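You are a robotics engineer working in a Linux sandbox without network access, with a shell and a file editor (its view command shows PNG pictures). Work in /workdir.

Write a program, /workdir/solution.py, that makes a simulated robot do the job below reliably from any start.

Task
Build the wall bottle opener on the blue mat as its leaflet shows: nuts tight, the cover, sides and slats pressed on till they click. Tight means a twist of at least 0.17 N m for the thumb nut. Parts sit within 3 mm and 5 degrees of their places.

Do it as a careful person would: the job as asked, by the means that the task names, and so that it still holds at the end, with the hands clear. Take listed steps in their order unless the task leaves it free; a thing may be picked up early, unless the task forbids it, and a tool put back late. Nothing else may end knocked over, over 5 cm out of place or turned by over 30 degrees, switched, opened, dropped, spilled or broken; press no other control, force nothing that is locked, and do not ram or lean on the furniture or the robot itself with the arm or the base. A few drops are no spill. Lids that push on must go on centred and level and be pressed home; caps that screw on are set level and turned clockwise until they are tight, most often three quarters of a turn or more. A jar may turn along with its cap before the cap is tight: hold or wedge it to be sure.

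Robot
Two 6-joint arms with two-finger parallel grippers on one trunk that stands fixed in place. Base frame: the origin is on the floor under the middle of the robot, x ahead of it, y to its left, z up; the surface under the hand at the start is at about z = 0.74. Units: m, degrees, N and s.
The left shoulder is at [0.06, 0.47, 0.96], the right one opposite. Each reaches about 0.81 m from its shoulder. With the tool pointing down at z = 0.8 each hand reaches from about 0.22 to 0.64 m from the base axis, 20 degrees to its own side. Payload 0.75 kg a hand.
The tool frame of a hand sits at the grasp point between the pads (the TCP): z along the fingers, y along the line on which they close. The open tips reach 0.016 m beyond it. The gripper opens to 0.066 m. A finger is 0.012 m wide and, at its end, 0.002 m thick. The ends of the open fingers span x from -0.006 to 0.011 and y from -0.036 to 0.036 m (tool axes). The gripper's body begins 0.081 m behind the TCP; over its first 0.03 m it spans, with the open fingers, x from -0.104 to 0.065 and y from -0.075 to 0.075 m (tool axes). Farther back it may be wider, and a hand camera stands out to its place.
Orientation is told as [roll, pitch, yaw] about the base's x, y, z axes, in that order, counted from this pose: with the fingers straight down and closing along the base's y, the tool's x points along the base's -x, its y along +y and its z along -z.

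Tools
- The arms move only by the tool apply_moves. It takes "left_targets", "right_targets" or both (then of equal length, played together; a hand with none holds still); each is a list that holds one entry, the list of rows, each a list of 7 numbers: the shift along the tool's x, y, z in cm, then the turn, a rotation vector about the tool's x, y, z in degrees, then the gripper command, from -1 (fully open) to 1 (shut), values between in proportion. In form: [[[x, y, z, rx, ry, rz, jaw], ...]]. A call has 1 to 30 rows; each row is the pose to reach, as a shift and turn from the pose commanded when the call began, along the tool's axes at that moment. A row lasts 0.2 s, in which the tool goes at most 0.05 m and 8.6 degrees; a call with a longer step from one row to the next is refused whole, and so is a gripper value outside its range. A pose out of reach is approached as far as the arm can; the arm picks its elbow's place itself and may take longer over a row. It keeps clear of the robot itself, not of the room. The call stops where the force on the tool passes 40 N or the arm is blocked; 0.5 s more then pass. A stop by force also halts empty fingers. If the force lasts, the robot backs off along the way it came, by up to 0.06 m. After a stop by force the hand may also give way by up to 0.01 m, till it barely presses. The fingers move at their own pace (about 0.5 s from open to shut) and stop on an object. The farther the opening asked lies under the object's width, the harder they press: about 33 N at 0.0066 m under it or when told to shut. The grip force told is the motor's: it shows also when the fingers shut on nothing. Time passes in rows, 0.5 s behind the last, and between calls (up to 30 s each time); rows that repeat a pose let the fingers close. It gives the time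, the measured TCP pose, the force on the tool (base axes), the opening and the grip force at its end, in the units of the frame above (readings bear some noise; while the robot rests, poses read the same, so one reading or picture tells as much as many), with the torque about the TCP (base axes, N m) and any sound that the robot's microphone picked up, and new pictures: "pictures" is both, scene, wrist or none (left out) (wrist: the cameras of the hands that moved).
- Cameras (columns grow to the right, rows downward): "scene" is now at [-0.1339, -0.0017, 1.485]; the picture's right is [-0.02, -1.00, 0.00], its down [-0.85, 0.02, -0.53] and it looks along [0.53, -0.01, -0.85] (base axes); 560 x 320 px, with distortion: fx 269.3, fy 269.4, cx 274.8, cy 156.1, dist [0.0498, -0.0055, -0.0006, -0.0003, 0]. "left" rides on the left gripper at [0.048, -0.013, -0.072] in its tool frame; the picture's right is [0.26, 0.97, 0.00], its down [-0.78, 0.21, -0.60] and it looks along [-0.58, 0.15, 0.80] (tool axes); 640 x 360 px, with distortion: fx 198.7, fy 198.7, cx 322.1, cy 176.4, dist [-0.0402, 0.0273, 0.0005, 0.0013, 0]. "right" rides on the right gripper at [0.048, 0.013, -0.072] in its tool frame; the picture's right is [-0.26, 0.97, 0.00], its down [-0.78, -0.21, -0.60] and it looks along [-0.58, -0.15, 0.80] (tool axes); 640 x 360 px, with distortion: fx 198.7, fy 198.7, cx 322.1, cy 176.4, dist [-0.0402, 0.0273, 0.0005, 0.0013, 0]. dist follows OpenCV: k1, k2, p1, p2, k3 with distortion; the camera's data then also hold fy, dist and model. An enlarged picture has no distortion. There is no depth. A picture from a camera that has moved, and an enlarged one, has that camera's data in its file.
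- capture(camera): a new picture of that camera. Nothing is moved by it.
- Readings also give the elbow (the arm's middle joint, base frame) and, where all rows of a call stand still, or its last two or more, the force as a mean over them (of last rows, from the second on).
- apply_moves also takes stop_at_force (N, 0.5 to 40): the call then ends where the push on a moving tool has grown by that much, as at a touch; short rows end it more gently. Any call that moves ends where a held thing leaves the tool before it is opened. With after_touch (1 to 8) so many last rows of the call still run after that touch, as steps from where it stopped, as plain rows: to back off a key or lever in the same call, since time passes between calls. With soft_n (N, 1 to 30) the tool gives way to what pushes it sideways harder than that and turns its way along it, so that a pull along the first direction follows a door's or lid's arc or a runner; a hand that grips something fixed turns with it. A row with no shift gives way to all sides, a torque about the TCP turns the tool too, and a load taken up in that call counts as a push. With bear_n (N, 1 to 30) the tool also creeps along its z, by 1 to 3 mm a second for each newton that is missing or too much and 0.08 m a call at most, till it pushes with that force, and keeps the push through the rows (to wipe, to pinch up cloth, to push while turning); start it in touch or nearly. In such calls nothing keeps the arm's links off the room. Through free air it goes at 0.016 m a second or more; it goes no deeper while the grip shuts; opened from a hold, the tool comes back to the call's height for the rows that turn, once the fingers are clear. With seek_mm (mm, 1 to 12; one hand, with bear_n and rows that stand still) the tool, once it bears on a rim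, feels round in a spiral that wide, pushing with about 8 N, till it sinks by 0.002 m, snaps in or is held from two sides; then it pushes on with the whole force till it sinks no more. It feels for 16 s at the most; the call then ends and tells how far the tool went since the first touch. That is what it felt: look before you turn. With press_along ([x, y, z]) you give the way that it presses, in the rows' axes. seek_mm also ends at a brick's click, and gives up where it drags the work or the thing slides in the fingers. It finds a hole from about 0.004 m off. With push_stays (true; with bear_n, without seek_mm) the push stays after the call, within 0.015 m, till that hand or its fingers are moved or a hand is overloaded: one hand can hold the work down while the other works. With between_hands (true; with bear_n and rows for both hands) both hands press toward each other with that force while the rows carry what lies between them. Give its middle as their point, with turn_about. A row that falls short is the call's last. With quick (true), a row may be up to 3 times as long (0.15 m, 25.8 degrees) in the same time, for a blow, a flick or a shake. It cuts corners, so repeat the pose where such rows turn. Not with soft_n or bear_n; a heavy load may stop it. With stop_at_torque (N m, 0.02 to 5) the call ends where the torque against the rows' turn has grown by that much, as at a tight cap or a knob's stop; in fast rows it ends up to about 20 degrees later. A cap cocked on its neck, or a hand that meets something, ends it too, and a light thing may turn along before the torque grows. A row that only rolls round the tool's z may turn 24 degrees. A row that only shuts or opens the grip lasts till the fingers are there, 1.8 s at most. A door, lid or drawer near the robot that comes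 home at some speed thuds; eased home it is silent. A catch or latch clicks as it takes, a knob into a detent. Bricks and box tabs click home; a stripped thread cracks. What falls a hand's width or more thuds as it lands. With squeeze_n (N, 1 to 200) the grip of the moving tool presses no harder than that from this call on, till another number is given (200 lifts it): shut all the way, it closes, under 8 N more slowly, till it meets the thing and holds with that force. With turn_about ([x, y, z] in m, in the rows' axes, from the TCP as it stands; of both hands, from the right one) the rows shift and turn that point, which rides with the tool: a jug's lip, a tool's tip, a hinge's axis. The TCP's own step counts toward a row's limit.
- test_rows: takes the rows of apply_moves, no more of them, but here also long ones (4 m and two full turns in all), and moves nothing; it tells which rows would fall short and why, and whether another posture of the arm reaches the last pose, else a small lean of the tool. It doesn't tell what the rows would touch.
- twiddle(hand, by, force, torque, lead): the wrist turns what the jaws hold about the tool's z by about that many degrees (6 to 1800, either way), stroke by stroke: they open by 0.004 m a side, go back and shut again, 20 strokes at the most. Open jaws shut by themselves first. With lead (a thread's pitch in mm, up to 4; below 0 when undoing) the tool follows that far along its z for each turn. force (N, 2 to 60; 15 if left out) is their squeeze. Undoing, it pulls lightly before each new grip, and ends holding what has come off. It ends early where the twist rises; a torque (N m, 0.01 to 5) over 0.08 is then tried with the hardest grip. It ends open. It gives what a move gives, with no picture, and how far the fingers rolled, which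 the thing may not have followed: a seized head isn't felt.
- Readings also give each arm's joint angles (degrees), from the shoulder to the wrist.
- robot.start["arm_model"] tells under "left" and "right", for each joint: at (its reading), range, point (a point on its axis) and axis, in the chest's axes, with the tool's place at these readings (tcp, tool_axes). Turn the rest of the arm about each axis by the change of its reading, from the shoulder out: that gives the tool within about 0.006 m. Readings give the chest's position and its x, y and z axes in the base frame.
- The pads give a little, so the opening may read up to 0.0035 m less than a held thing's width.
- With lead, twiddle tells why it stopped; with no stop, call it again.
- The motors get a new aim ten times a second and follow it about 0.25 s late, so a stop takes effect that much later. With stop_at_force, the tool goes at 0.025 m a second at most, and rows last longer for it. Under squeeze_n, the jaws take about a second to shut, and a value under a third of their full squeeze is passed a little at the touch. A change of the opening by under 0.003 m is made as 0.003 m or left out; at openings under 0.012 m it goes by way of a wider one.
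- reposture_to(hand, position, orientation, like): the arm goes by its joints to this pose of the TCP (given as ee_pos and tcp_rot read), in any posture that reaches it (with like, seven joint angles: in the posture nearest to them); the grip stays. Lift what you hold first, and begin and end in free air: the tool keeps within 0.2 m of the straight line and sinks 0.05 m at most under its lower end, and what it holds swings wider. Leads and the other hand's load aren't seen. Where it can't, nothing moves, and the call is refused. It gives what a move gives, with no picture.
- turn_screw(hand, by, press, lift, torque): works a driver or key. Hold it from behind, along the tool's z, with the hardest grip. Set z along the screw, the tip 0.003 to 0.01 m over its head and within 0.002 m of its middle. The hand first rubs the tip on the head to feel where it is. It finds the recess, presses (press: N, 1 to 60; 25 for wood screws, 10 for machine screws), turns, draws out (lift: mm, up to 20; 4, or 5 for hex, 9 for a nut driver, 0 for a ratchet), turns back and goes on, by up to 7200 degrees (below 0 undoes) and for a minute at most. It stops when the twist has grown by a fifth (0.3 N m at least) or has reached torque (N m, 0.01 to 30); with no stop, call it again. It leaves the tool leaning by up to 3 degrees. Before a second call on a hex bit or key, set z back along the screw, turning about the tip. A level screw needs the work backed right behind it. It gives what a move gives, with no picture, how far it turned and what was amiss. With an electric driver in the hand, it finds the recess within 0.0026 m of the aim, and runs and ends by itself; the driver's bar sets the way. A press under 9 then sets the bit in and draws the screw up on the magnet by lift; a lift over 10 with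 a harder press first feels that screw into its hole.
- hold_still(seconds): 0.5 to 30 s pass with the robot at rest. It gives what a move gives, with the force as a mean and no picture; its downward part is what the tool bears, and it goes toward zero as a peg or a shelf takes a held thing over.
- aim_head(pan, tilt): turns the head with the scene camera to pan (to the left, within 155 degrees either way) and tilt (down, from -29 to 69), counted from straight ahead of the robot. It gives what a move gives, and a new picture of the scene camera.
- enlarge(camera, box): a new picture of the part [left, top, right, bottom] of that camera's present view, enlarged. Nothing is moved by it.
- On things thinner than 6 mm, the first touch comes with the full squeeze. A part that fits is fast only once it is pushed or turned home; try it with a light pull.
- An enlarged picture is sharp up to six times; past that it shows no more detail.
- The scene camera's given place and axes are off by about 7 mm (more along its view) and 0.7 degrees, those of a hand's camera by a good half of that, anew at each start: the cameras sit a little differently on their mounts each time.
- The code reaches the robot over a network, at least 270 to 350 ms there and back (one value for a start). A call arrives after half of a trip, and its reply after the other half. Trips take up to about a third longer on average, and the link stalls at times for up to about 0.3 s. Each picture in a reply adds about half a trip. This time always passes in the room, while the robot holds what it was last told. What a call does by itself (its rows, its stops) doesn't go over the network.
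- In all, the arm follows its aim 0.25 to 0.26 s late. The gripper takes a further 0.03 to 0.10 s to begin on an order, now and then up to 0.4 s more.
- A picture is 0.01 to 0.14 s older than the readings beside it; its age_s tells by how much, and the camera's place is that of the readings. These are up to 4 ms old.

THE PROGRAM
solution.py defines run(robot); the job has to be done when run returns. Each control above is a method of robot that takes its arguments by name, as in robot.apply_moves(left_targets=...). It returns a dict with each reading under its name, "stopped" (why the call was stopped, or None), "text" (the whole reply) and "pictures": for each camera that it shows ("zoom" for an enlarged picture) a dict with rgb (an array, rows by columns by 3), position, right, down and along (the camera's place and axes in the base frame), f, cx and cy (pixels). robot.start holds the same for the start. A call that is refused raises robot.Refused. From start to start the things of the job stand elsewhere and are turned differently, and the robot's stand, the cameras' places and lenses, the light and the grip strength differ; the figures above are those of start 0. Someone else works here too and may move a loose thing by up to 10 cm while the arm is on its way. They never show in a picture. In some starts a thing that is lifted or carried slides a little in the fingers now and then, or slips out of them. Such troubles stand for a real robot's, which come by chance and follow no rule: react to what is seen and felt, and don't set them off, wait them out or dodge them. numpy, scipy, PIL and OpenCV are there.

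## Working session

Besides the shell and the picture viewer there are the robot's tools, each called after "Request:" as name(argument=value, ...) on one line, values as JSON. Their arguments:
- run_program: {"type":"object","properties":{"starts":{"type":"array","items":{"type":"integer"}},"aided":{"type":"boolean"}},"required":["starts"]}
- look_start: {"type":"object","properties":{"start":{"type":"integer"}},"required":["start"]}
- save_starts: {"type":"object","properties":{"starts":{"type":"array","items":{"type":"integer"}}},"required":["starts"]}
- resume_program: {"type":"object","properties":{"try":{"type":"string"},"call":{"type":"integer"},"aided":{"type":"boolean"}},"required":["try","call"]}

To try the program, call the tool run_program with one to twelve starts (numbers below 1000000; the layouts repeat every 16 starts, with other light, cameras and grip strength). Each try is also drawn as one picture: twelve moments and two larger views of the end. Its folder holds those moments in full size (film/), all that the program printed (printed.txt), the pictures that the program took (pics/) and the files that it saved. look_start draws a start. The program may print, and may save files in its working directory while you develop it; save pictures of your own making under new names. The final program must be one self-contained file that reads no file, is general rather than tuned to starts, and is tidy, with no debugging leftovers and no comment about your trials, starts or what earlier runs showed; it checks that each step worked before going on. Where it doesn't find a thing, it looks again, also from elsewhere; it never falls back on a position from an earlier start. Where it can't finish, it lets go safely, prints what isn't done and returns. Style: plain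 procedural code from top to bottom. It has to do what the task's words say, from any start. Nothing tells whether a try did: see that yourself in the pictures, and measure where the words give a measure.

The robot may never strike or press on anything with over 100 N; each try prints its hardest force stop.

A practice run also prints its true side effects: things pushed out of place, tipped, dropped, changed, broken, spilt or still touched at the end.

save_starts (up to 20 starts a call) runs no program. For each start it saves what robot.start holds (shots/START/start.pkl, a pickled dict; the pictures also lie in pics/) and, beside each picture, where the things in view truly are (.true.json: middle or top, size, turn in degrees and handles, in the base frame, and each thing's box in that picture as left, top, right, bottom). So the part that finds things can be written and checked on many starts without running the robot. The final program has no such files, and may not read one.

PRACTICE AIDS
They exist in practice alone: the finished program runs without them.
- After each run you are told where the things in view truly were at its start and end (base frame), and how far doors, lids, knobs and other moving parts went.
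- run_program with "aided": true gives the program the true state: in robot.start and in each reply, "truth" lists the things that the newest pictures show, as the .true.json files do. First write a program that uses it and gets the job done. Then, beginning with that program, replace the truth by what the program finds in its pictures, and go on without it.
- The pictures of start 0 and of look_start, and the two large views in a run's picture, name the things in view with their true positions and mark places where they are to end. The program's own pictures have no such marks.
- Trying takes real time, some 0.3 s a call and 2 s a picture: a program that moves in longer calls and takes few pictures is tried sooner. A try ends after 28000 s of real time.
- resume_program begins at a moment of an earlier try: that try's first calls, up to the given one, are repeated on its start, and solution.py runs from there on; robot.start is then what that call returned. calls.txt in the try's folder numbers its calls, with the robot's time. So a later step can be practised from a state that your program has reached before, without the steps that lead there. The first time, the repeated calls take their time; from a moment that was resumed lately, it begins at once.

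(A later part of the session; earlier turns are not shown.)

```bash
cd /workdir && cat src/a_geometry.py src/b_vision.py
```

```text
"""Builds the wall bottle opener on the blue mat, in the order of its leaflet.

Things are found and measured by fitting the edges of their shapes to the pictures. Each picture of
a hand camera also teaches the program how that arm's true pose differs from its readings.
Lengths are in metres and angles in radians; only the shapes are given in millimetres.
"""
import contextlib
import itertools

import cv2
import numpy as np
from scipy.spatial import ConvexHull
from scipy.spatial.transform import Rotation

MM = 0.001
DEG = np.pi / 180
TABLE = 0.74
UP = np.array([0.0, 0.0, 1.0])
HANDS = ('left', 'right')


# ---------------------------------------------------------------- rigid motions

def pose(turn=np.eye(3), place=(0, 0, 0)):
    out = np.zeros(np.broadcast_shapes(np.shape(turn)[:-2], np.shape(place)[:-1]) + (4, 4))
    out[..., :3, :3], out[..., :3, 3], out[..., 3, 3] = turn, place, 1
    return out


def rotation(vector):
    return Rotation.from_rotvec(vector).as_matrix()


def about(axis, angle):
    """Rotation matrices about the x, y or z axis (0, 1, 2), for one angle or an array of them."""
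    i, j = (axis + 1) % 3, (axis + 2) % 3
    out = np.zeros(np.shape(angle) + (3, 3))
    out[..., axis, axis] = 1
    out[..., i, i] = out[..., j, j] = np.cos(angle)
    out[..., j, i], out[..., i, j] = np.sin(angle), -np.sin(angle)
    return out


def flat(x, y, z, yaw=0.0):
    return pose(about(2, yaw), (x, y, z))


def raised(frame, height):
    return flat(0, 0, height) @ frame


def invert(frame):
    back = np.swapaxes(frame[..., :3, :3], -1, -2)
    return pose(back, -(back @ frame[..., :3, 3:])[..., 0])


def carry(frame, points):
    return points @ frame[:3, :3].T + frame[:3, 3]


def twisted(frame, twist, pivot=None):
    """The frame shifted by twist[:3] and turned by twist[3:] about the pivot (its origin if none)."""
    pivot = frame[:3, 3] if pivot is None else pivot
    turn = rotation(twist[3:])
    return pose(turn @ frame[:3, :3], pivot + turn @ (frame[:3, 3] - pivot) + twist[:3])


def difference(start, end):
    """The twist that takes start to end."""
    turn = Rotation.from_matrix(end[:3, :3] @ start[:3, :3].T).as_rotvec()
    return np.r_[end[:3, 3] - start[:3, 3], turn]


def size(vector):
    return float(np.linalg.norm(vector))


def yaw_of(frame):
    return np.arctan2(frame[1, 0], frame[0, 0])


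def spread(shift=0.0, height=0.0, tilt=0.0, yaw=0.0):
    """Columns of twists, each as large as the doubt about a pose in that direction."""
    sizes = np.array([shift, shift, height, tilt, tilt, yaw])
    return np.diag(sizes)[:, sizes > 0]


# ---------------------------------------------------------------- shapes

def straight_edge(start, end, normals, gap):
    start, end = np.array(start, float), np.array(end, float)
    length = size(end - start)
    count = max(1, round(length / gap))
    along = (end - start) / length
    points = start + np.outer(0.7 + (np.arange(count) + 0.5) / count * (length - 1.4), along)
    return np.hstack([points, np.tile(np.r_[along, normals[0], normals[1]], (count, 1))])


def round_edge(x, y, radius, z, slopes, gap):
    """A circle between two faces, whose normals rise by these slopes (degrees) from straight outward."""
    angle = np.linspace(0, 2 * np.pi, max(14, round(8 * radius / gap)), endpoint=False)
    out = np.column_stack([np.cos(angle), np.sin(angle), 0 * angle])
    normals = [out * np.cos(slope * DEG) + UP * np.sin(slope * DEG) for slope in slopes]
    return np.hstack([out * radius + (x, y, z), np.cross(UP, out), *normals])


def box_edges(low, high, top_only, gap):
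    edges = []
    for i, a, b in np.ndindex(3, 2, 2):
        j, k = (i + 1) % 3, (i + 2) % 3
        start = low.copy()
        start[j], start[k] = (low, high)[a][j], (low, high)[b][k]
        end = start.copy()
        end[i] = high[i]
        if not top_only:
            edges.append(straight_edge(start, end, (np.eye(3)[j] * (2 * a - 1), np.eye(3)[k] * (2 * b - 1)), gap))
        elif i < 2 and start[2] == high[2]:
            edges.append(straight_edge(start, end, (UP, UP), gap))
    return edges


def make_shape(*pieces, gap=1.2):
    """Edge points and convex solids of a list of pieces.

    box: a solid with slightly rounded edges; block: one without; rim: only the top edges of a box; rod: an upright
    cylinder with chamfers at its foot and head; hole: a circle on a face that looks up or down;
    wire: one edge; hull: a solid round points.
    """
    edges, rods, corners = [np.zeros((0, 12))], [], []
    for kind, *numbers in pieces:
        numbers = np.array(numbers, float)
        if kind in ('box', 'block', 'rim'):
            low, high = numbers[0::2], numbers[1::2]
            if kind != 'block':
                inset = 0.17 * (kind == 'box')
                edges += box_edges(low + inset, high - inset, kind == 'rim', gap)
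            if kind != 'rim':
                corners.append(np.array([np.where(pick, high, low) for pick in np.ndindex(2, 2, 2)]))
        elif kind == 'rod':
            x, y, radius, low, high, foot, head = numbers
            circles = [(radius, low + foot, (0, -45 if foot else -90)), (radius, high - head, (0, 45 if head else 90))]
            circles += [(radius - head, high, (45, 90))] if head else []
            edges += [round_edge(x, y, *circle, gap) for circle in circles]
            rods.append(np.array([x, y, radius, low + foot, high - head]) * MM)
            ring = about(2, np.arange(12) * np.pi / 6) @ (radius, 0, 0)
            corners.append(np.vstack([ring + (x, y, low), ring + (x, y, high)]))
        elif kind == 'hole':
            edges.append(round_edge(*numbers[:4], [90 * numbers[4]] * 2, gap))
        elif kind == 'wire':
            edges.append(straight_edge(*numbers, (UP, -UP), gap))
        else:
            corners.append(numbers)
    edges = np.vstack(edges)
    edges[:, :3] *= MM
    solids = [(np.unique(ConvexHull(c * MM).equations.round(7), axis=0), c.min(0) * MM, c.max(0) * MM) for c in corners]
    every = np.vstack(corners) * MM
    return {'edges': edges, 'gap': gap * MM, 'rods': rods, 'solids': solids, 'corners': every,
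            'middle': (every.min(0) + every.max(0)) / 2, 'radius': size(np.ptp(every, axis=0)) / 2}


def both_faces(x, y, radius, top):
    return ('hole', x, y, radius, top, 1), ('hole', x, y, radius, 0, -1)


RACK_TOP, SLOT_DEPTH = 0.018, 0.0115
SHAPES = {
    'bench': make_shape(
        ('rim', -75, 75, -180, 180, 0, 2), ('box', -255, -95, -205, 215, 0, 4),
        ('block', -75, 75, -180, 180, -9, 2),
        ('block', -250, -100, 167, 177, 0, 12), ('block', -250, -100, 113, 123, 0, 12),
        ('block', -153, -143, -200, -80, 0, 12), ('block', -207, -197, -200, -80, 0, 12),
        ('block', -242, -106, -46, 46, 0, 18), gap=3),
    'board': make_shape(
        ('box', -165, 165, -56, 56, 0, 19.9), ('rim', 142.7, 151.6, -36.7, 36.7, 0, 19.8),
        ('rim', 77.5, 138.5, 36.7, 49.3, 0, 19.8), ('rim', 77.5, 138.5, -49.3, -36.7, 0, 19.8),
        ('rod', 16, 0, 13.3, 20, 28, 0, 1), ('hole', 16, 0, 10.6, 28, 1),
        ('rod', -135, 0, 2.7, 20, 49, 0, 0), ('rod', -45, 0, 2.7, 20, 49, 0, 0), gap=2),
    'plinth': make_shape(('box', -64, 64, -26, 26, 0, 10), *both_faces(-45, 0, 3.5, 10), *both_faces(45, 0, 3.5, 10)),
    'opener': make_shape(
        ('box', -58, 58, -21, 21, 0, 5), *both_faces(-45, 0, 3.5, 5), *both_faces(45, 0, 3.5, 5),
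        ('hull', (-23, -5, 5), (-23, 5, 5), *[(x, y, z) for x, w, h in ((-12, 16, 16), (9, 19, 21))
                                              for y, z in ((-w, 5), (-0.65 * w, h), (0.65 * w, h), (w, 5))]),
        ('rim', 20, 24, -12.5, 12.5, 5, 12), ('block', 20, 24, -12.5, 12.5, 5, 12)),
    'nut': make_shape(('rod', 0, 0, 11.8, 8, 21, 0, 0), ('rod', 0, 0, 7.6, 0, 8, 0, 0), *both_faces(0, 0, 3, 21)),
    'slug': make_shape(('rod', 0, 0, 10, 0, 20, 1, 1)),
    'cover': make_shape(('rod', 0, 0, 18, 0, 26, 0, 1), ('hole', 0, 0, 13.6, 0, -1)),
    'bottom': make_shape(('box', -36, 36, -4, 4, 0, 49)),
    'side': make_shape(('box', -48, 48, -6, 6, 9.3, 52), ('box', -30, 30, -6, 6, 0, 9.3),
                       ('rod', -29, 0, 3, 52, 61, 0, 1), ('rod', 29, 0, 3, 52, 61, 0, 1)),
    'slat': make_shape(('box', -17, 17, -54, 54, 0, 10), *both_faces(0, -43, 3.3, 10), *both_faces(0, 43, 3.3, 10)),
}

# What else stands on the table, seen from the mat's middle: the next kit and the leaflet.
SURROUNDINGS = make_shape(
    ('block', -295, 600, -268, 900, -40, 0), ('block', -257, 85, 243, 700, -9, 4),
    ('block', -88, 28, 246, 520, 0, 26), ('block', -126, 66, 257, 335, 20, 127), ('block', -99, 41, 335, 470, 0, 80),
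    ('hull', *[(x, y, z) for y in (257, 335) for x, z in ((-102, 125), (42, 125), (-57, 262), (-3, 262))]),
    ('block', -215, -185, 262, 480, 0, 88),
    ('hull', *[(x, y, z) for y in (-240, 240) for x, z in ((160, 0), (400, 0), (250, 270), (400, 270))]))

# One finger in the tool's frame, with y counted from its gripping face.
FINGER_WIRES = [((4.85, -0.1, 16), (-4.85, -0.1, 16)), ((-5, 0, 15), (-17.7, 3.5, -20)), ((5.15, 3.4, 15), (12.3, 18.4, -20)),
                ((-0.9, 2.1, -3), (4.6, 4.7, -30)), ((-1.6, 2, -3), (-11.2, 4.7, -30))]
FINGER_HULLS = [[(x, y, z) for x, z, inner, outer in ((5, 16, 0, 3), (-5, 16, 0, 3), (16.2, -38, 5.6, 26.3), (-24.4, -38, 5.6, 26.3))
                 for y in (inner, outer)],
                [(x, y, z) for y in (6, 31) for x, z in ((16, -39), (25, -51), (26.5, -58), (24, -66), (28, -85), (-28, -85), (-25, -39))]]


def finger_shape(opening):
    """Both fingers in the tool's frame, at this opening."""
    pieces = []
    for side in (-1, 1):
        def at(*points):
            return [(x, side * (opening / 2 / MM + y), z) for x, y, z in points]
        pieces += [('wire', *at(*wire)) for wire in FINGER_WIRES]
        pieces += [('hull', *at(*hull)) for hull in FINGER_HULLS]
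    return make_shape(*pieces)


def outline(shape, eye):
    """Points and directions of those edges of a shape that face the eye, all in the shape's frame."""
    edges = shape['edges']
    ray = eye - edges[:, :3]
    facing = ((ray * edges[:, 6:9]).sum(1) > 0) | ((ray * edges[:, 9:]).sum(1) > 0)
    parts, shown = [edges[:, :6]], [facing]
    for x, y, radius, low, high in shape['rods']:
        away = np.hypot(eye[0] - x, eye[1] - y)
        heights = np.linspace(low + MM, high - MM, max(2, round((high - low) / shape['gap'])))
        for side in (-1, 1):
            angle = np.arctan2(eye[1] - y, eye[0] - x) + side * np.arccos(min(1, radius / away))
            line = np.tile([x + radius * np.cos(angle), y + radius * np.sin(angle), 0, 0, 0, 1], (len(heights), 1))
            line[:, 2] = heights
            parts.append(line)
            shown.append(np.full(len(heights), away > 1.3 * radius))
    index = np.nonzero(np.concatenate(shown))[0]
    edges = np.vstack(parts)[index]
    return edges[:, :3], edges[:, 3:], index


def hidden(points, eye, body):
    """Which points the body hides from the eye."""
    back = invert(body['pose'])
    eye = carry(back, eye)
    rays = carry(back, points) - eye
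    out = np.zeros(len(points), bool)
    for planes, _, _ in body['shape']['solids']:
        rate = rays @ planes[:, :3].T + 1e-12
        share = -(planes[:, :3] @ eye + planes[:, 3] + 0.0008) / rate
        out |= np.where(rate < 0, share, 0).max(1) < np.minimum(np.where(rate > 0, share, 1).min(1), 1)
    return out


def distance(points, bodies, limit=0.07):
    """How far each point is from the nearest body, up to the limit; below zero inside one."""
    every = points.reshape(-1, 3)
    out = np.full(len(every), limit)
    for body in bodies:
        local = carry(invert(body['pose']), every)
        shape = body['shape']
        around = np.nonzero(((local - shape['middle']) ** 2).sum(1) < (shape['radius'] + limit) ** 2)[0]
        local = local[around]
        for planes, low, high in shape['solids']:
            outside = np.linalg.norm(np.maximum(np.maximum(low - local, local - high), 0), axis=1)
            near = outside < out[around]
            depth = (local[near] @ planes[:, :3].T + planes[:, 3]).max(1)
            depth = np.where(depth > 0, np.maximum(depth, outside[near]), depth)
            out[around[near]] = np.minimum(out[around[near]], depth)
    return out.reshape(points.shape[:-1])


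# ---------------------------------------------------------------- fitting shapes to pictures

# Rounds of a fit: how far edges are looked for, and how far off they may lie in each step (pixels).
ROUNDS = ((8, (4, 3, 2.5)), (6, (2.5, 2, 1.5)), (4, (1.2, 1, 1)))
FINER = ROUNDS[1:]
CHANCE = np.random.default_rng(0)


def picture_of(raw):
    axes = Rotation.from_matrix(np.column_stack([raw['right'], raw['down'], raw['along']])).as_matrix()
    return {'pose': pose(axes, raw['position']), 'focal': np.array([raw['f'], raw.get('fy', raw['f'])]),
            'centre': np.array([raw['cx'], raw['cy']]), 'lens': raw.get('dist', [0] * 5),
            'image': cv2.GaussianBlur(raw['rgb'].astype(np.float32), (0, 0), 0.7)}


def project(picture, points):
    local = carry(invert(picture['pose']), points)
    depth = np.maximum(local[..., 2], 1e-4)
    x, y = np.clip(local[..., 0] / depth, -2.2, 2.2), np.clip(local[..., 1] / depth, -2.2, 2.2)
    k1, k2, p1, p2, k3 = picture['lens']
    r = x * x + y * y
    scale = 1 + r * (k1 + r * (k2 + r * k3))
    bent = np.stack([x * scale + 2 * p1 * x * y + p2 * (r + 2 * x * x),
                     y * scale + p1 * (r + 2 * y * y) + 2 * p2 * x * y], -1)
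    return bent * picture['focal'] + picture['centre'], depth


def in_frame(picture, pixels, depth, border=4):
    height, width = picture['image'].shape[:2]
    return (depth > 0.02) & (pixels > border).all(-1) & (pixels < (width - 1 - border, height - 1 - border)).all(-1)


def edge_samples(picture, bodies, screens=(), spacing=5):
    """Evenly spaced edge points of the bodies that the picture should show, past the screens."""
    eye = picture['pose'][:3, 3]
    columns = []
    for number, body in enumerate(bodies):
        points, along, index = outline(body['shape'], carry(invert(body['pose']), eye))
        columns.append((carry(body['pose'], points), along @ body['pose'][:3, :3].T * body['shape']['gap'],
                        index, np.full(len(index), number)))
    points, along, index, owner = map(np.concatenate, zip(*columns))
    pixels, depth = project(picture, points)
    step = (project(picture, points + 0.05 * along)[0] - pixels) / 0.05
    length = np.linalg.norm(step, axis=1) + 1e-9
    keep = np.nonzero(in_frame(picture, pixels, depth) & (index * 0.618 % 1 < length / spacing - 1e-6))[0]
    for body in [*bodies, *screens]:
        keep = keep[~hidden(points[keep], eye, body)]
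    normal = step[keep, ::-1] * (1, -1) / length[keep, None]
    return {'point': points[keep], 'pixel': pixels[keep], 'normal': normal, 'depth': depth[keep],
            'owner': owner[keep], 'index': index[keep]}


def colours_at(picture, pixels):
    return cv2.remap(picture['image'], pixels.astype(np.float32), None, cv2.INTER_LINEAR, borderMode=cv2.BORDER_REPLICATE)


def edges_across(picture, samples, reach):
    """Places and strengths (0 to 1) of the picture's edges along each sample's normal."""
    pixel, normal = samples['pixel'][:, None], samples['normal'][:, None]
    if not len(pixel):
        return np.zeros((2, 0, 2 * reach + 1))
    line = pixel + np.arange(-reach - 2, reach + 3)[:, None] * normal
    colour = sum(colours_at(picture, line + side * normal[..., ::-1] * (-1, 1)) for side in (-1.3, 0, 1.3)) / 3
    change = np.linalg.norm(colour[:, 2:] - colour[:, :-2], axis=2) / 2
    before, here, after = change[:, :-2], change[:, 1:-1], change[:, 2:]
    peak = (here > before) & (here >= after)
    place = np.arange(-reach, reach + 1) + 0.5 * peak * (before - after) / np.minimum(before - 2 * here + after, -1e-6)
    contrast = (here / (colour[:, 2:-2].mean(2) + 30)) ** 2
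    return place, peak * contrast / (contrast + 0.04 ** 2)


def pixel_motion(picture, points, pivot, twists):
    """How the points move in the picture for each of the twists about the pivot."""
    local = carry(invert(picture['pose']), points)
    move = (twists[:3].T + np.cross(twists[3:].T, (points - pivot)[:, None])) @ picture['pose'][:3, :3]
    return (move[..., :2] - move[..., 2:] * (local[:, :2] / local[:, 2:])[:, None]) / local[:, 2:, None] * picture['focal']


def edge_maps(picture, blur):
    """Half-size maps of the edges' strength for twelve directions."""
    if 'edges' not in picture:
        image = picture['image']
        dx, dy = cv2.Sobel(image, -1, 1, 0) / 8, cv2.Sobel(image, -1, 0, 1) / 8
        xx, xy, yy = (dx * dx).sum(2), (dx * dy).sum(2), (dy * dy).sum(2)
        contrast = (xx + yy) / (image.mean(2) + 30) ** 2
        strength, angle = contrast / (contrast + 0.05 ** 2), np.arctan2(2 * xy, xx - yy)
        picture['edges'] = [cv2.pyrDown(strength * np.exp(6 * (np.cos(angle - k * np.pi / 6) - 1))) for k in range(12)]
    if blur not in picture:
        picture[blur] = np.stack([cv2.GaussianBlur(layer, (0, 0), blur / 2) for layer in picture['edges']]) * (blur + 1) / 2
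    return picture[blur]


def edge_support(maps, pixels, normals):
    """The mean of the maps over each row of pixels."""
    layer = np.round(np.arctan2(normals[:, 1], normals[:, 0]) / (np.pi / 12)).astype(int) % 12
    column = np.clip(pixels[..., 0] / 2 + 0.5, 0, maps.shape[2] - 1).astype(int)
    row = np.clip(pixels[..., 1] / 2 + 0.5, 0, maps.shape[1] - 1).astype(int)
    return maps[layer, row, column].mean(-1)


def mover(members, twists, pivot=None):
    """Bodies and pictures that move as one, and the doubt about their pose."""
    pivot = members[0]['pose'][:3, 3] if pivot is None else pivot
    return {'members': members, 'twists': twists, 'pivot': pivot.copy(), 'moved': np.zeros(twists.shape[1])}


def shift_mover(group, amount):
    twist = group['twists'] @ amount
    for member in group['members']:
        member['pose'] = twisted(member['pose'], twist, group['pivot'])
    group['pivot'] += twist[:3]
    group['moved'] += amount


def sample_motion(picture, bodies, samples, group):
    members = [id(member) for member in group['members']]
    sense = np.array([id(body) in members for body in bodies], float) - (id(picture) in members)
    return pixel_motion(picture, samples['point'], group['pivot'], group['twists']) * sense[samples['owner'], None, None]


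def rough_fit(picture, bodies, screens, group, again=True):
    """Moves a group to the best of many random poses within its doubt, then searches ever closer.

    After a long move it searches again from there.
    """
    samples = edge_samples(picture, bodies, screens, spacing=5 if len(bodies) == 1 else 11)
    if len(samples['pixel']) < 12:
        return
    motion = sample_motion(picture, bodies, samples, group)
    count = motion.shape[1]
    doubt = np.median(np.linalg.norm(motion, axis=(1, 2)))
    best, scatter = np.zeros(count), 1.3 * np.eye(count)
    for blur, tries in ((10, 2500), (6, 1500), (3, 600), (2, 300)):
        if blur > max(doubt, 3):
            continue
        maps, tries = edge_maps(picture, blur), tries * count // 6
        for _ in range(2):
            guesses = best + CHANCE.standard_normal((tries, count)) @ scatter.T
            guesses[0] = best
            pixels = samples['pixel'] + np.tensordot(guesses, motion, (1, 1))
            merit = edge_support(maps, pixels, samples['normal']) - 0.006 * ((guesses + group['moved']) ** 2).sum(1)
            leaders = guesses[np.argsort(-merit)[:max(14, tries // 40)]]
            best = leaders[0]
            scatter = np.linalg.cholesky((leaders - best).T @ (leaders - best) / len(leaders) + 1e-4 * np.eye(count))
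    shift_mover(group, best)
    if again and np.median(np.linalg.norm(best @ motion, axis=1)) > 12:
        rough_fit(picture, bodies, screens, group, False)


def fine_fit(pictures, bodies, screens, groups, rounds=ROUNDS):
    """Least-squares fit of the groups' poses. Notes in each body how many of its edge points were in
    view and how well they match, and in each group the doubt that is left."""
    ends = np.cumsum([0] + [len(group['moved']) for group in groups])
    for reach, widths in rounds:
        columns = []
        for picture in pictures:
            samples = edge_samples(picture, bodies, screens)
            motion = np.hstack([sample_motion(picture, bodies, samples, group) for group in groups])
            noise = np.hypot(1, 0.0003 * picture['focal'][0] / samples['depth'])
            columns.append(((motion * samples['normal'][:, None]).sum(2), noise, samples['owner'],
                            *edges_across(picture, samples, reach)))
        slope, noise, owner, place, strength = map(np.concatenate, zip(*columns))
        moved = np.concatenate([group['moved'] for group in groups])
        step = np.zeros(len(moved))
        for width in widths:
            scale = np.maximum(width, 0.8 * noise)[:, None]
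            merit = strength * np.exp(-0.5 * ((place - (slope @ step)[:, None]) / scale) ** 2)
            match = merit.max(1)
            weighted = slope.T * (0.5 * match / noise ** 2)
            doubt = np.linalg.inv(weighted @ slope + np.eye(len(moved)))
            step = doubt @ (weighted @ place[np.arange(len(place)), merit.argmax(1)] - moved)
        for group, first, last in zip(groups, ends, ends[1:]):
            shift_mover(group, step[first:last])
            group['doubt'] = doubt[first:last, first:last]
    for number, body in enumerate(bodies):
        body['seen'] = int((owner == number).sum())
        body['match'] = match[owner == number].sum() / max(body['seen'], 1)
    return match.sum() / max(len(match), 1), len(match)
```

```bash
cd /workdir && cat src/d_arms.py src/f_look.py src/h_run.py
```

```text
# ---------------------------------------------------------------- the arms

DOWN = np.diag([-1.0, 1.0, -1.0])
FLANGE = about(1, np.pi / 2)
SHOULDERS = {'left': np.array([0.06, 0.47, 0.96]), 'right': np.array([0.06, -0.47, 0.96])}
UPPER_ARM, FOREARM, HAND = np.array([0.05955, 0, 0.3]), 0.3, 0.19974
FULL_OPENING = 0.066
TIP = np.array([0, 0, 0.013])
JOINT_RANGE = np.array([(-170, -40, 24, -168, 10, -170), (170, 68, 160, 168, 120, 170)]) * DEG
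# How far each joint's command leads its reading when it turns backward and forward.
PLAY = np.array([(-0.3, -2.0, -1.1, -0.15, -0.25, -0.3), (0.33, -0.55, -0.15, 0.25, 0.15, 0.3)]) * DEG
STIFFNESS = np.array([100, 230, 265, 67, 70, 20])
# An arm's errors: joint offsets, sag, the shoulder's place, and a lasting and a passing twist of the tool.
ERROR_SIZES = np.r_[np.array([1.5, 1.5, 1.5, 2.5, 2, 1.5, 0.4, 0.4, 0.6]) * DEG, 0.018, 0.013, 0.004,
                    [0.005] * 3, [0.6 * DEG] * 3, [0.0012] * 3, [0.25 * DEG] * 3]


def arm_at(hand, joints):
    """The tool's pose and the elbow's place at these joint angles."""
    waist, shoulder, elbow, roll, pitch, twist = np.moveaxis(joints, -1, 0)
    fore = about(2, waist) @ about(1, shoulder + elbow - np.pi / 2)
    last = fore @ about(0, roll) @ about(1, pitch) @ about(0, twist)
    middle = SHOULDERS[hand] + about(2, waist) @ about(1, shoulder) @ UPPER_ARM
    return pose(last @ FLANGE, middle + FOREARM * fore[..., 0] + HAND * last[..., 0]), middle


def joints_at(hand, tool):
    x, y, z = np.moveaxis(tool[..., :3, 3] - HAND * tool[..., :3, 2] - SHOULDERS[hand], -1, 0)
    upper, span = size(UPPER_ARM), np.sqrt(x * x + y * y + z * z)
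    waist, slope = np.arctan2(y, x), np.arctan2(np.hypot(x, y), z)
    rise, drop = [np.arccos(np.clip((a * a + span ** 2 - b * b) / (2 * a * span), -1, 1)) for a, b in ((upper, FOREARM), (FOREARM, upper))]
    shoulder = slope - rise - np.arctan2(UPPER_ARM[0], UPPER_ARM[2])
    wrist = about(1, np.pi / 2 - slope - drop) @ about(2, -waist) @ tool[..., :3, :3] @ FLANGE.T
    return np.stack([waist, shoulder, slope + drop - shoulder, np.arctan2(wrist[..., 1, 0], -wrist[..., 2, 0]),
                     np.arccos(np.clip(wrist[..., 0, 0], -1, 1)), np.arctan2(wrist[..., 0, 1], wrist[..., 0, 2])], -1)


def joint_errors(joints, error):
    _, shoulder, elbow, roll, pitch, _ = np.moveaxis(joints, -1, 0)
    fore = shoulder + elbow
    levers = np.stack([np.sin(shoulder) + np.sin(fore) - 1.5, np.sin(fore) - 0.9, np.sin(fore + pitch * np.cos(roll)) / 2], -1)
    return error[:6] + (2 * levers * error[6:9]) @ np.eye(6)[[1, 2, 4]]


def tool_error(error):
    return twisted(np.eye(4), error[12:18] + error[18:])


def true_tool(arm, joints, error):
    """Where the tool that carries the camera truly is at these readings."""
    return pose(place=error[9:12]) @ arm_at(arm['hand'], joints + joint_errors(joints, error))[0] @ tool_error(error)


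def grip_pose(arm):
    return true_tool(arm, arm['joints'], arm['error']) @ arm['fingers']


def joints_for(arm, grip):
    """The readings at which the fingers truly have this pose."""
    error = arm['error']
    true = joints_at(arm['hand'], pose(place=-error[9:12]) @ grip @ invert(tool_error(error) @ arm['fingers']))
    joints = true
    for _ in range(3):
        joints = true - joint_errors(joints, error)
    return joints


def joint_margin(joints):
    return np.minimum(joints - JOINT_RANGE[0], JOINT_RANGE[1] - joints).min(-1)


def read_pose(reply, hand):
    turn = Rotation.from_euler('xyz', reply[hand + '_tcp_rot'], degrees=True).as_matrix()
    return pose(turn @ DOWN, reply[hand + '_ee_pos'])


def make_arm(robot, hand):
    tool, camera = read_pose(robot.start, hand), picture_of(robot.start['pictures'][hand])
    return {'robot': robot, 'hand': hand, 'aim': tool, 'joints': joints_at(hand, tool), 'seen at': joints_at(hand, tool),
            'angles': robot.start[hand + '_joint angles'], 'opening': FULL_OPENING, 'gap': FULL_OPENING, 'play': PLAY.copy(),
            'error': np.zeros(24), 'doubt': np.diag(ERROR_SIZES ** 2), 'camera': camera, 'mount': invert(tool) @ camera['pose'],
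            'fingers': np.eye(4), 'held': None, 'clicked': False, 'adrift': False}


def note(arm, reply):
    hand = arm['hand']
    arm.update(joints=joints_at(hand, read_pose(reply, hand)), gap=reply[hand + '_finger_gap'], angles=reply[hand + '_joint angles'])
    arm['clicked'] |= 'snap' in str(reply.get('heard'))
    if reply['stopped'] or any('out of reach' in key for key in reply):
        arm['aim'] = arm_at(hand, arm['joints'] + PLAY.mean(0))[0]
        arm.update(target=arm['joints'], adrift=True)
    return reply


def send(arm, aims, **options):
    """Runs the rows that lead through these commanded poses."""
    jaw = float(np.clip(1 - 2 * arm['opening'] / FULL_OPENING, -1, 1))
    steps = invert(arm['aim']) @ np.array(aims)
    turns = Rotation.from_matrix(steps[:, :3, :3]).as_rotvec(degrees=True)
    rows = np.column_stack([steps[:, :3, 3] * 100, turns, np.full(len(steps), jaw)]).tolist()
    reply = arm['robot'].apply_moves(**{arm['hand'] + '_targets': [rows]}, **options)
    arm['aim'] = aims[-1]
    return note(arm, reply)


def between(start, end, step, turn=6 * DEG):
    """Poses along the straight way from start to end, without the start."""
    twist = difference(start, end)
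    count = int(max(size(twist[:3]) / step, size(twist[3:]) / turn)) + 1
    return [twisted(start, twist * (k + 1) / count) for k in range(count)]


def follow(arm, path, free=True, **options):
    """Moves through a list of joint readings, with each joint's command leading by its play.

    In free air the play is measured anew on the way. Returns the last reply.
    """
    if free and arm['adrift']:
        regain_aim(arm)
    before = arm['joints'] if free else arm['target']
    travel = np.diff([before, *path], axis=0)
    share = np.clip(0.5 + travel * len(path) / (0.2 * DEG), 0, 1)
    aims, last = [], arm['aim']
    for goal in arm_at(arm['hand'], np.array(path) + arm['play'][0] + share * np.diff(arm['play'], axis=0))[0]:
        aims += between(last, goal, 0.045, (20 if options.get('quick') else 8.4) * DEG)
        last = goal
    arm['target'] = path[-1]
    count = 10 if options.get('quick') else 21
    for first in range(0, len(aims), count):
        reply = send(arm, aims[first:first + count], **options)
        if reply['stopped']:
            return reply
    if free:
        lead = joints_at(arm['hand'], arm['aim']) - arm['joints']
        turned = np.abs(arm['joints'] - before) > 0.2 * DEG
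        arm['play'] += 0.25 * turned * (lead - arm['play'][0] - share[-1] * (arm['play'][1] - arm['play'][0]))
    return reply


def move(arm, goal, step=0.005):
    """Takes the fingers straight to this pose."""
    return follow(arm, joints_for(arm, np.array(between(grip_pose(arm), goal, step))))


def bear(arm, goal, force, rows=4, pull=(0, 0)):
    """Leads the fingers to this pose while they push down on what they touch, and pull it along the table."""
    joints = joints_for(arm, goal)
    tips = placed(arm_at(arm['hand'], joints + 1e-5 * np.eye(7, 6))[0], TIP[None])[:, 0]
    target = joints + (tips[:6] - tips[6]) / 1e-5 @ (*pull, -force) / STIFFNESS
    return follow(arm, np.linspace(arm['target'], target, rows + 1)[1:], free=False)


def set_opening(arm, opening, **options):
    arm['opening'] = opening
    return send(arm, [arm['aim']] * 2, **options)


def reposture(arm, joints):
    """Goes to these readings by the robot's own way, after which its commanded pose is known."""
    aim = arm_at(arm['hand'], joints + arm['play'].mean(0))[0]
    angles = Rotation.from_matrix(aim[:3, :3] @ DOWN).as_euler('xyz', degrees=True)
    reply = arm['robot'].reposture_to(hand=arm['hand'], position=aim[:3, 3].tolist(), orientation=angles.tolist(),
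                                      like=list(arm['angles']))
    arm.update(aim=aim, target=joints, adrift=False)
    return note(arm, reply)


def regain_aim(arm):
    """Sets the commanded pose, which a stop leaves unknown, to where the arm stands. If refused, it stays unknown."""
    with contextlib.suppress(arm['robot'].Refused):
        reposture(arm, arm['joints'])


def age_errors(arm):
    """Forgets the passing part of the arm's error as far as it has moved since its last picture."""
    kept = 0.97 * np.exp(-size((arm['joints'] - arm['seen at']) * (1, 1, 1, 0.4, 0.4, 0.3)) / (25 * DEG))
    scale = np.r_[np.ones(18), np.full(6, kept)]
    arm['error'] = arm['error'] * scale
    arm['doubt'] = arm['doubt'] * np.outer(scale, scale) + np.diag((1 - scale ** 2) * ERROR_SIZES ** 2)
    arm['seen at'] = arm['joints']


def tool_mover(arm, members, extra):
    """What rides on the tool, with the doubt that the arm's errors leave, and an extra share of their first doubt."""
    tool = true_tool(arm, arm['joints'], arm['error'])
    slopes = np.column_stack([difference(tool, true_tool(arm, arm['joints'], arm['error'] + 1e-5 * unit)) for unit in np.eye(24)]) / 1e-5
    prior = arm['doubt'] + np.diag((extra * ERROR_SIZES) ** 2)
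    return dict(mover(members, np.linalg.cholesky(slopes @ prior @ slopes.T), tool[:3, 3]), slopes=slopes, prior=prior)


def learn_errors(arm, group):
    """Takes over what a fit has shown about the tool's pose."""
    gain = group['prior'] @ group['slopes'].T @ np.linalg.inv(group['twists']).T
    arm['error'] = arm['error'] + gain @ group['moved']
    arm['doubt'] = group['prior'] - gain @ (np.eye(6) - group['doubt']) @ gain.T


# ---------------------------------------------------------------- looking

GOOD_MATCH = 0.5


def enlarged(robot, camera, box):
    return picture_of(robot.enlarge(camera=camera, box=[int(round(side)) for side in box])['pictures']['zoom'])


def overview(job, area):
    """A sharp picture of the scene camera that shows these points."""
    robot = job['robot']
    wide = picture_of(robot.capture(camera='scene')['pictures']['scene'])
    limit = np.array(wide['image'].shape[1::-1])
    pixels = np.clip(project(wide, area)[0], 0, limit)
    tile = limit // 4
    low, high = np.minimum(pixels.min(0), limit - tile), np.maximum(pixels.max(0) - tile, 0)
    counts = np.ceil(np.maximum(high - low, 0) / (tile - 4)).astype(int) + 1
    starts = itertools.product(*[np.linspace(a, b, count).round() for a, b, count in zip(low, high, counts)])
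    picture = joined([enlarged(robot, 'scene', (*start, *(start + tile))) for start in starts])
    picture['pose'] = job['scene fix'] @ picture['pose']
    return picture


def hand_pictures(arm, points=None):
    """A picture of the hand's camera, and an enlarged one round the points, at their likely true poses."""
    robot, hand = arm['robot'], arm['hand']
    pictures = [picture_of(robot.capture(camera=hand)['pictures'][hand])]
    age_errors(arm)

    def correct(picture):
        arm['joints'] = joints_at(hand, picture['pose'] @ invert(arm['mount']))
        picture['pose'] = true_tool(arm, arm['joints'], arm['error']) @ arm['mount']
    correct(pictures[0])
    if points is not None:
        limit = np.array(pictures[0]['image'].shape[1::-1])
        pixels = project(pictures[0], points)[0]
        span = limit * np.clip(((np.ptp(pixels, axis=0) + 24) / limit).max(), 0.25, 0.55)
        start = np.clip((pixels.min(0) + pixels.max(0) - span) / 2, 0, limit - span)
        pictures.append(enlarged(robot, hand, (*start, *(start + span))))
        correct(pictures[1])
    return pictures


def fingers_of(arm):
    return {'kind': 'fingers', 'shape': finger_shape(arm['gap'] + 0.002 * (arm['held'] is not None)), 'pose': grip_pose(arm)}


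def measure_fingers(arm):
    """Finds where the fingers truly are before the hand's camera."""
    twists = spread(0.005, 0.005, 0.004, 0.004)
    for opening in (0.034, 0.014):
        set_opening(arm, opening)
        pictures = hand_pictures(arm, carry(grip_pose(arm), np.array([(-0.01, -0.03, 0.02), (0.015, 0.03, -0.025)])))
        for picture in pictures:
            picture['pose'] = arm['mount']
        fingers = dict(fingers_of(arm), pose=arm['fingers'])
        group = mover([fingers], twists, arm['mount'][:3, 3])
        rough_fit(pictures[0], [fingers], [], group)
        fine_fit(pictures[:1], [fingers], [], [group])
        fine_fit(pictures, [fingers], [], [group])
        arm['fingers'], twists = fingers['pose'], twists @ np.linalg.cholesky(group['doubt']) * 2
    set_opening(arm, FULL_OPENING)


def grip_doubt(arm, scale):
    """How a part can sit askew between the fingers: mostly along their faces."""
    axes = grip_pose(arm)[:3, :3]
    sizes = np.array([scale, 0.3 * MM, scale, 0.7 * DEG, scale / MM * 1.5 * DEG, 0.7 * DEG])
    return np.kron(np.eye(2), axes) * sizes


def sits_well(body):
    return body['seen'] < 25 or body['match'] > GOOD_MATCH


def fit_grip(pictures, arm, fingers, screens):
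    """Finds the held part anew, however far it has turned or slid down between the fingers."""
    tip, trials = carry(fingers['pose'], TIP), []
    for angle, sink in [*itertools.product(range(-24, 25, 8), [0]), *itertools.product((-10, 0, 10), (5, 10, 15))]:
        trial = dict(arm['held'], pose=twisted(arm['held']['pose'], np.r_[-UP * sink * MM, fingers['pose'][:3, 1] * angle * DEG], tip))
        group = mover([trial], grip_doubt(arm, 0.003), tip)
        rough_fit(pictures[0], [trial], screens, group, False)
        fine_fit(pictures[:1], [trial], screens, [group])
        fine_fit(pictures, [trial], screens, [group], FINER)
        trials.append((trial['match'] - 0.003 * (abs(angle) + sink), trial['pose']))
    arm['held']['pose'] = max(trials, key=lambda trial: trial[0])[1]


def fit_view(job, arm, pictures, fingers, still, target, leeway, first):
    """Fits the camera, the board, the loose things and the held part to the pictures of a hand's camera.

    A rough search comes first: for the camera by all that stands still, for the board apart from that, or for neither.
    """
    wide, held, screens = pictures[0], arm['held'], [fingers, job['surroundings']]
    carried, built = [] if held is None else [held], assembly(job)
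    loose = [body for body in still if body.get('state') == 'loose']
    camera = tool_mover(arm, [*pictures, fingers, *carried], 0.2 * (leeway - 1))
    stir = 0.003 * leeway if job['board']['stirred'] else 0.0008 * leeway ** 1.5
    groups = [camera, mover(built, spread(stir, 0.0002, 0.05 * DEG, 6 * stir))]
    if first == 'together':
        rough_fit(wide, still, screens + carried, camera)
    if first == 'apart':
        rough_fit(wide, [job['bench'], *loose], screens + carried + built, camera)
        rough_fit(wide, built, screens + carried + loose, groups[1])
    for body in loose:
        if body is target:
            groups.append(mover([body], leeway * spread(0.003, 0.0005, body['askew'], 1.5 * DEG), middle_of(body)))
            rough_fit(wide, [body], screens + [other for other in still if other is not body], groups[-1])
        else:
            groups.append(mover([body], spread(0.0015, 0.0004, 0, 0.7 * DEG)))
    if target is not None and target.get('state') == 'set':
        groups.append(mover([target], spread(0.0004, target['lift'] / 2 + 0.001, DEG, 0.3 * DEG), middle_of(target)))
        if target['lift']:
            rough_fit(wide, [target], screens + [other for other in still if other is not target], groups[-1])
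    for body in carried:
        if leeway > 1 and first == 'together':
            fit_grip(pictures, arm, fingers, screens)
        groups.append(mover([body], grip_doubt(arm, 0.002), carry(fingers['pose'], TIP)))
        rough_fit(wide, [body], screens, groups[-1])
    fine_fit(pictures[:1], still + carried, screens, groups)
    return fine_fit(pictures, still + carried, screens, groups, FINER)[0], camera


def look(job, arm, target=None, close=True):
    """Takes pictures with the hand's camera and brings all that is known up to them.

    What doesn't fit stays as it was. Returns the wide picture if the board, the held part and the
    target all fit; else None.
    """
    held = arm['held']
    if held is not None:
        held['pose'] = grip_pose(arm) @ held['grip']
    wanted = [body for body in (held, target) if body is not None]
    points = carry(wanted[0]['pose'], wanted[0]['shape']['corners']) if wanted and close else None
    if close and held is not None:
        points = np.vstack([points, points - UP * 0.02])
    pictures = hand_pictures(arm, points)
    wide, fingers = pictures[0], fingers_of(arm)
    if held is not None:
        held['pose'] = fingers['pose'] @ held['grip']
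    still = [body for body in things(job, job['surroundings'])
             if body['shape']['radius'] > 0.1 or in_frame(wide, *project(wide, middle_of(body)), -40)]
    members = [*pictures, fingers, *things(job), *wanted]
    for body in members:
        body.update(seen=0, match=0)
    before, fits = [dict(body) for body in members], []
    for leeway, first in ((1, 'together'), (1, 'neither'), (1, 'apart'), (3, 'together'), (3, 'apart')):
        match, camera = fit_view(job, arm, pictures, fingers, still, target, leeway, first)
        sound = match > GOOD_MATCH and (sits_well(job['board']) or match > 0.65 and job['board']['match'] > 0.3)
        good = sound and all(body['seen'] >= 25 and sits_well(body) for body in wanted)
        fits.append((good, sound, match - 0.01 * leeway, camera, [dict(body) for body in members]))
        for body, old in zip(members, before):
            body['pose'] = old['pose']
        if good and sits_well(job['board']) and match > (0.72 if size((camera['twists'] @ camera['moved'])[3:]) < 1.5 * DEG else 0.82):
            break
    good, sound, match, camera, fitted = max(fits, key=lambda fit: fit[:3])
    for body, new in zip(members, fitted):
        body.update(seen=new['seen'], match=new['match'])
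    job['debug'] = (pictures, [body for body in things(job, job['surroundings'])], fitted, members, match, camera, len(fits), good)
    if not sound:
        return None
    learn_errors(arm, camera)
    for body, new in zip(members, fitted):
        if 'image' in body or body.get('state') != 'loose' and body is not held or sits_well(body):
            body['pose'] = new['pose']
    job['board']['stirred'] &= job['board']['seen'] < 25
    if held is not None and sits_well(held):
        held['grip'] = invert(fingers['pose']) @ held['pose']
    return wide if good else None


# ---------------------------------------------------------------- the job

# The leaflet's steps: the part, and its place on the board (mm and degrees).
STEPS = [(kind, flat(u * MM, v * MM, z * MM, yaw * DEG)) for kind, u, v, z, yaw in (
    ('plinth', -90, 0, 20, 0), ('opener', -90, 0, 30, 0), ('nut', -135, 0, 35, 0), ('nut', -45, 0, 35, 0),
    ('slug', 16, 0, 20, 0), ('cover', 16, 0, 20, 0), ('bottom', 147.15, 0, 12, 90),
    ('side', 108, 43, 10.6, 0), ('side', 108, -43, 10.6, 0), ('slat', 137, 0, 62.6, 0), ('slat', 79, 0, 62.6, 0))]


def do_step(job, kind, place):
    """Brings a part of this kind to its place, making up for what goes wrong. Returns whether that step is done."""
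    job['failures'] = 0
    for _ in range(16):
        plan = plan_step(job, kind, place)
        job['log']('PLAN', kind, plan and (plan['move'], plan['arm']['hand'], round(float(plan['cost']), 1), round(-np.arcsin(plan['grasp'][2, 0]) / DEG), np.round(carry(plan['grasp'], TIP) * 1e3)))
        arm, part, worked = None, None, False
        if plan is None:
            job['sought in vain'].clear()
        elif plan['move'] == 'slide':
            worked = slide_board(job, plan)
        else:
            arm, part = plan['arm'], plan['part']
            part['place'] = invert(job['board']['pose']) @ plan['goal']
            if pick_up(job, plan):
                worked = put_down(job, arm, plan['goal']) if plan['move'] == 'rest' else fit_part(job, arm)
            if worked and plan['move'] == 'fit':
                return kind != 'nut' or any(screw_tight(job, part) for _ in range(2))
        if not worked:
            job['log']('FAILED', kind)
            job['failures'] += 1 if plan else 3
            known = arm is not None and arm['held'] is not None and free_hand(job, arm)
            if job['failures'] > 7:
                break
            survey(job, None if known else part)
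    return False


def centre_board(job):
    """Slides the board back to the mat's middle as far as it has left that."""
    for _ in range(4):
        plan = plan_centring(job)
        if plan is None:
            return
        if not slide_board(job, plan):
            survey(job)


def steps_for(job):
    """The leaflet's steps, with the side that is farther from the robot before the other."""
    steps = list(STEPS)
    steps[7:9] = sorted(steps[7:9], key=lambda step: -(job['board']['pose'] @ step[1])[0, 3])
    return steps


def make_job(robot):
    return {'robot': robot, 'arms': [make_arm(robot, hand) for hand in HANDS], 'scene fix': np.eye(4), 'parts': [],
            'sought in vain': [], 'failures': 0}


def run(robot):
    job = make_job(robot)
    left = list(STEPS)
    try:
        if not get_ready(job):
            print('Nothing is done: the board and the mat were not found.')
            return
        left = steps_for(job)
        while left and do_step(job, *left[0]):
            left.pop(0)
            if len(left) in (3, 0):
                centre_board(job)
    except robot.Refused as refusal:
        print('The robot refused a call:', refusal)
    try:
        for arm in job['arms']:
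            if arm['held'] is not None:
                free_hand(job, arm)
            go_home(job, arm)
    except robot.Refused as refusal:
        print('The hands could not be taken clear:', refusal)
    print('Not done: ' + ', '.join(kind for kind, _ in left) if left else 'The bottle opener is built.')
```

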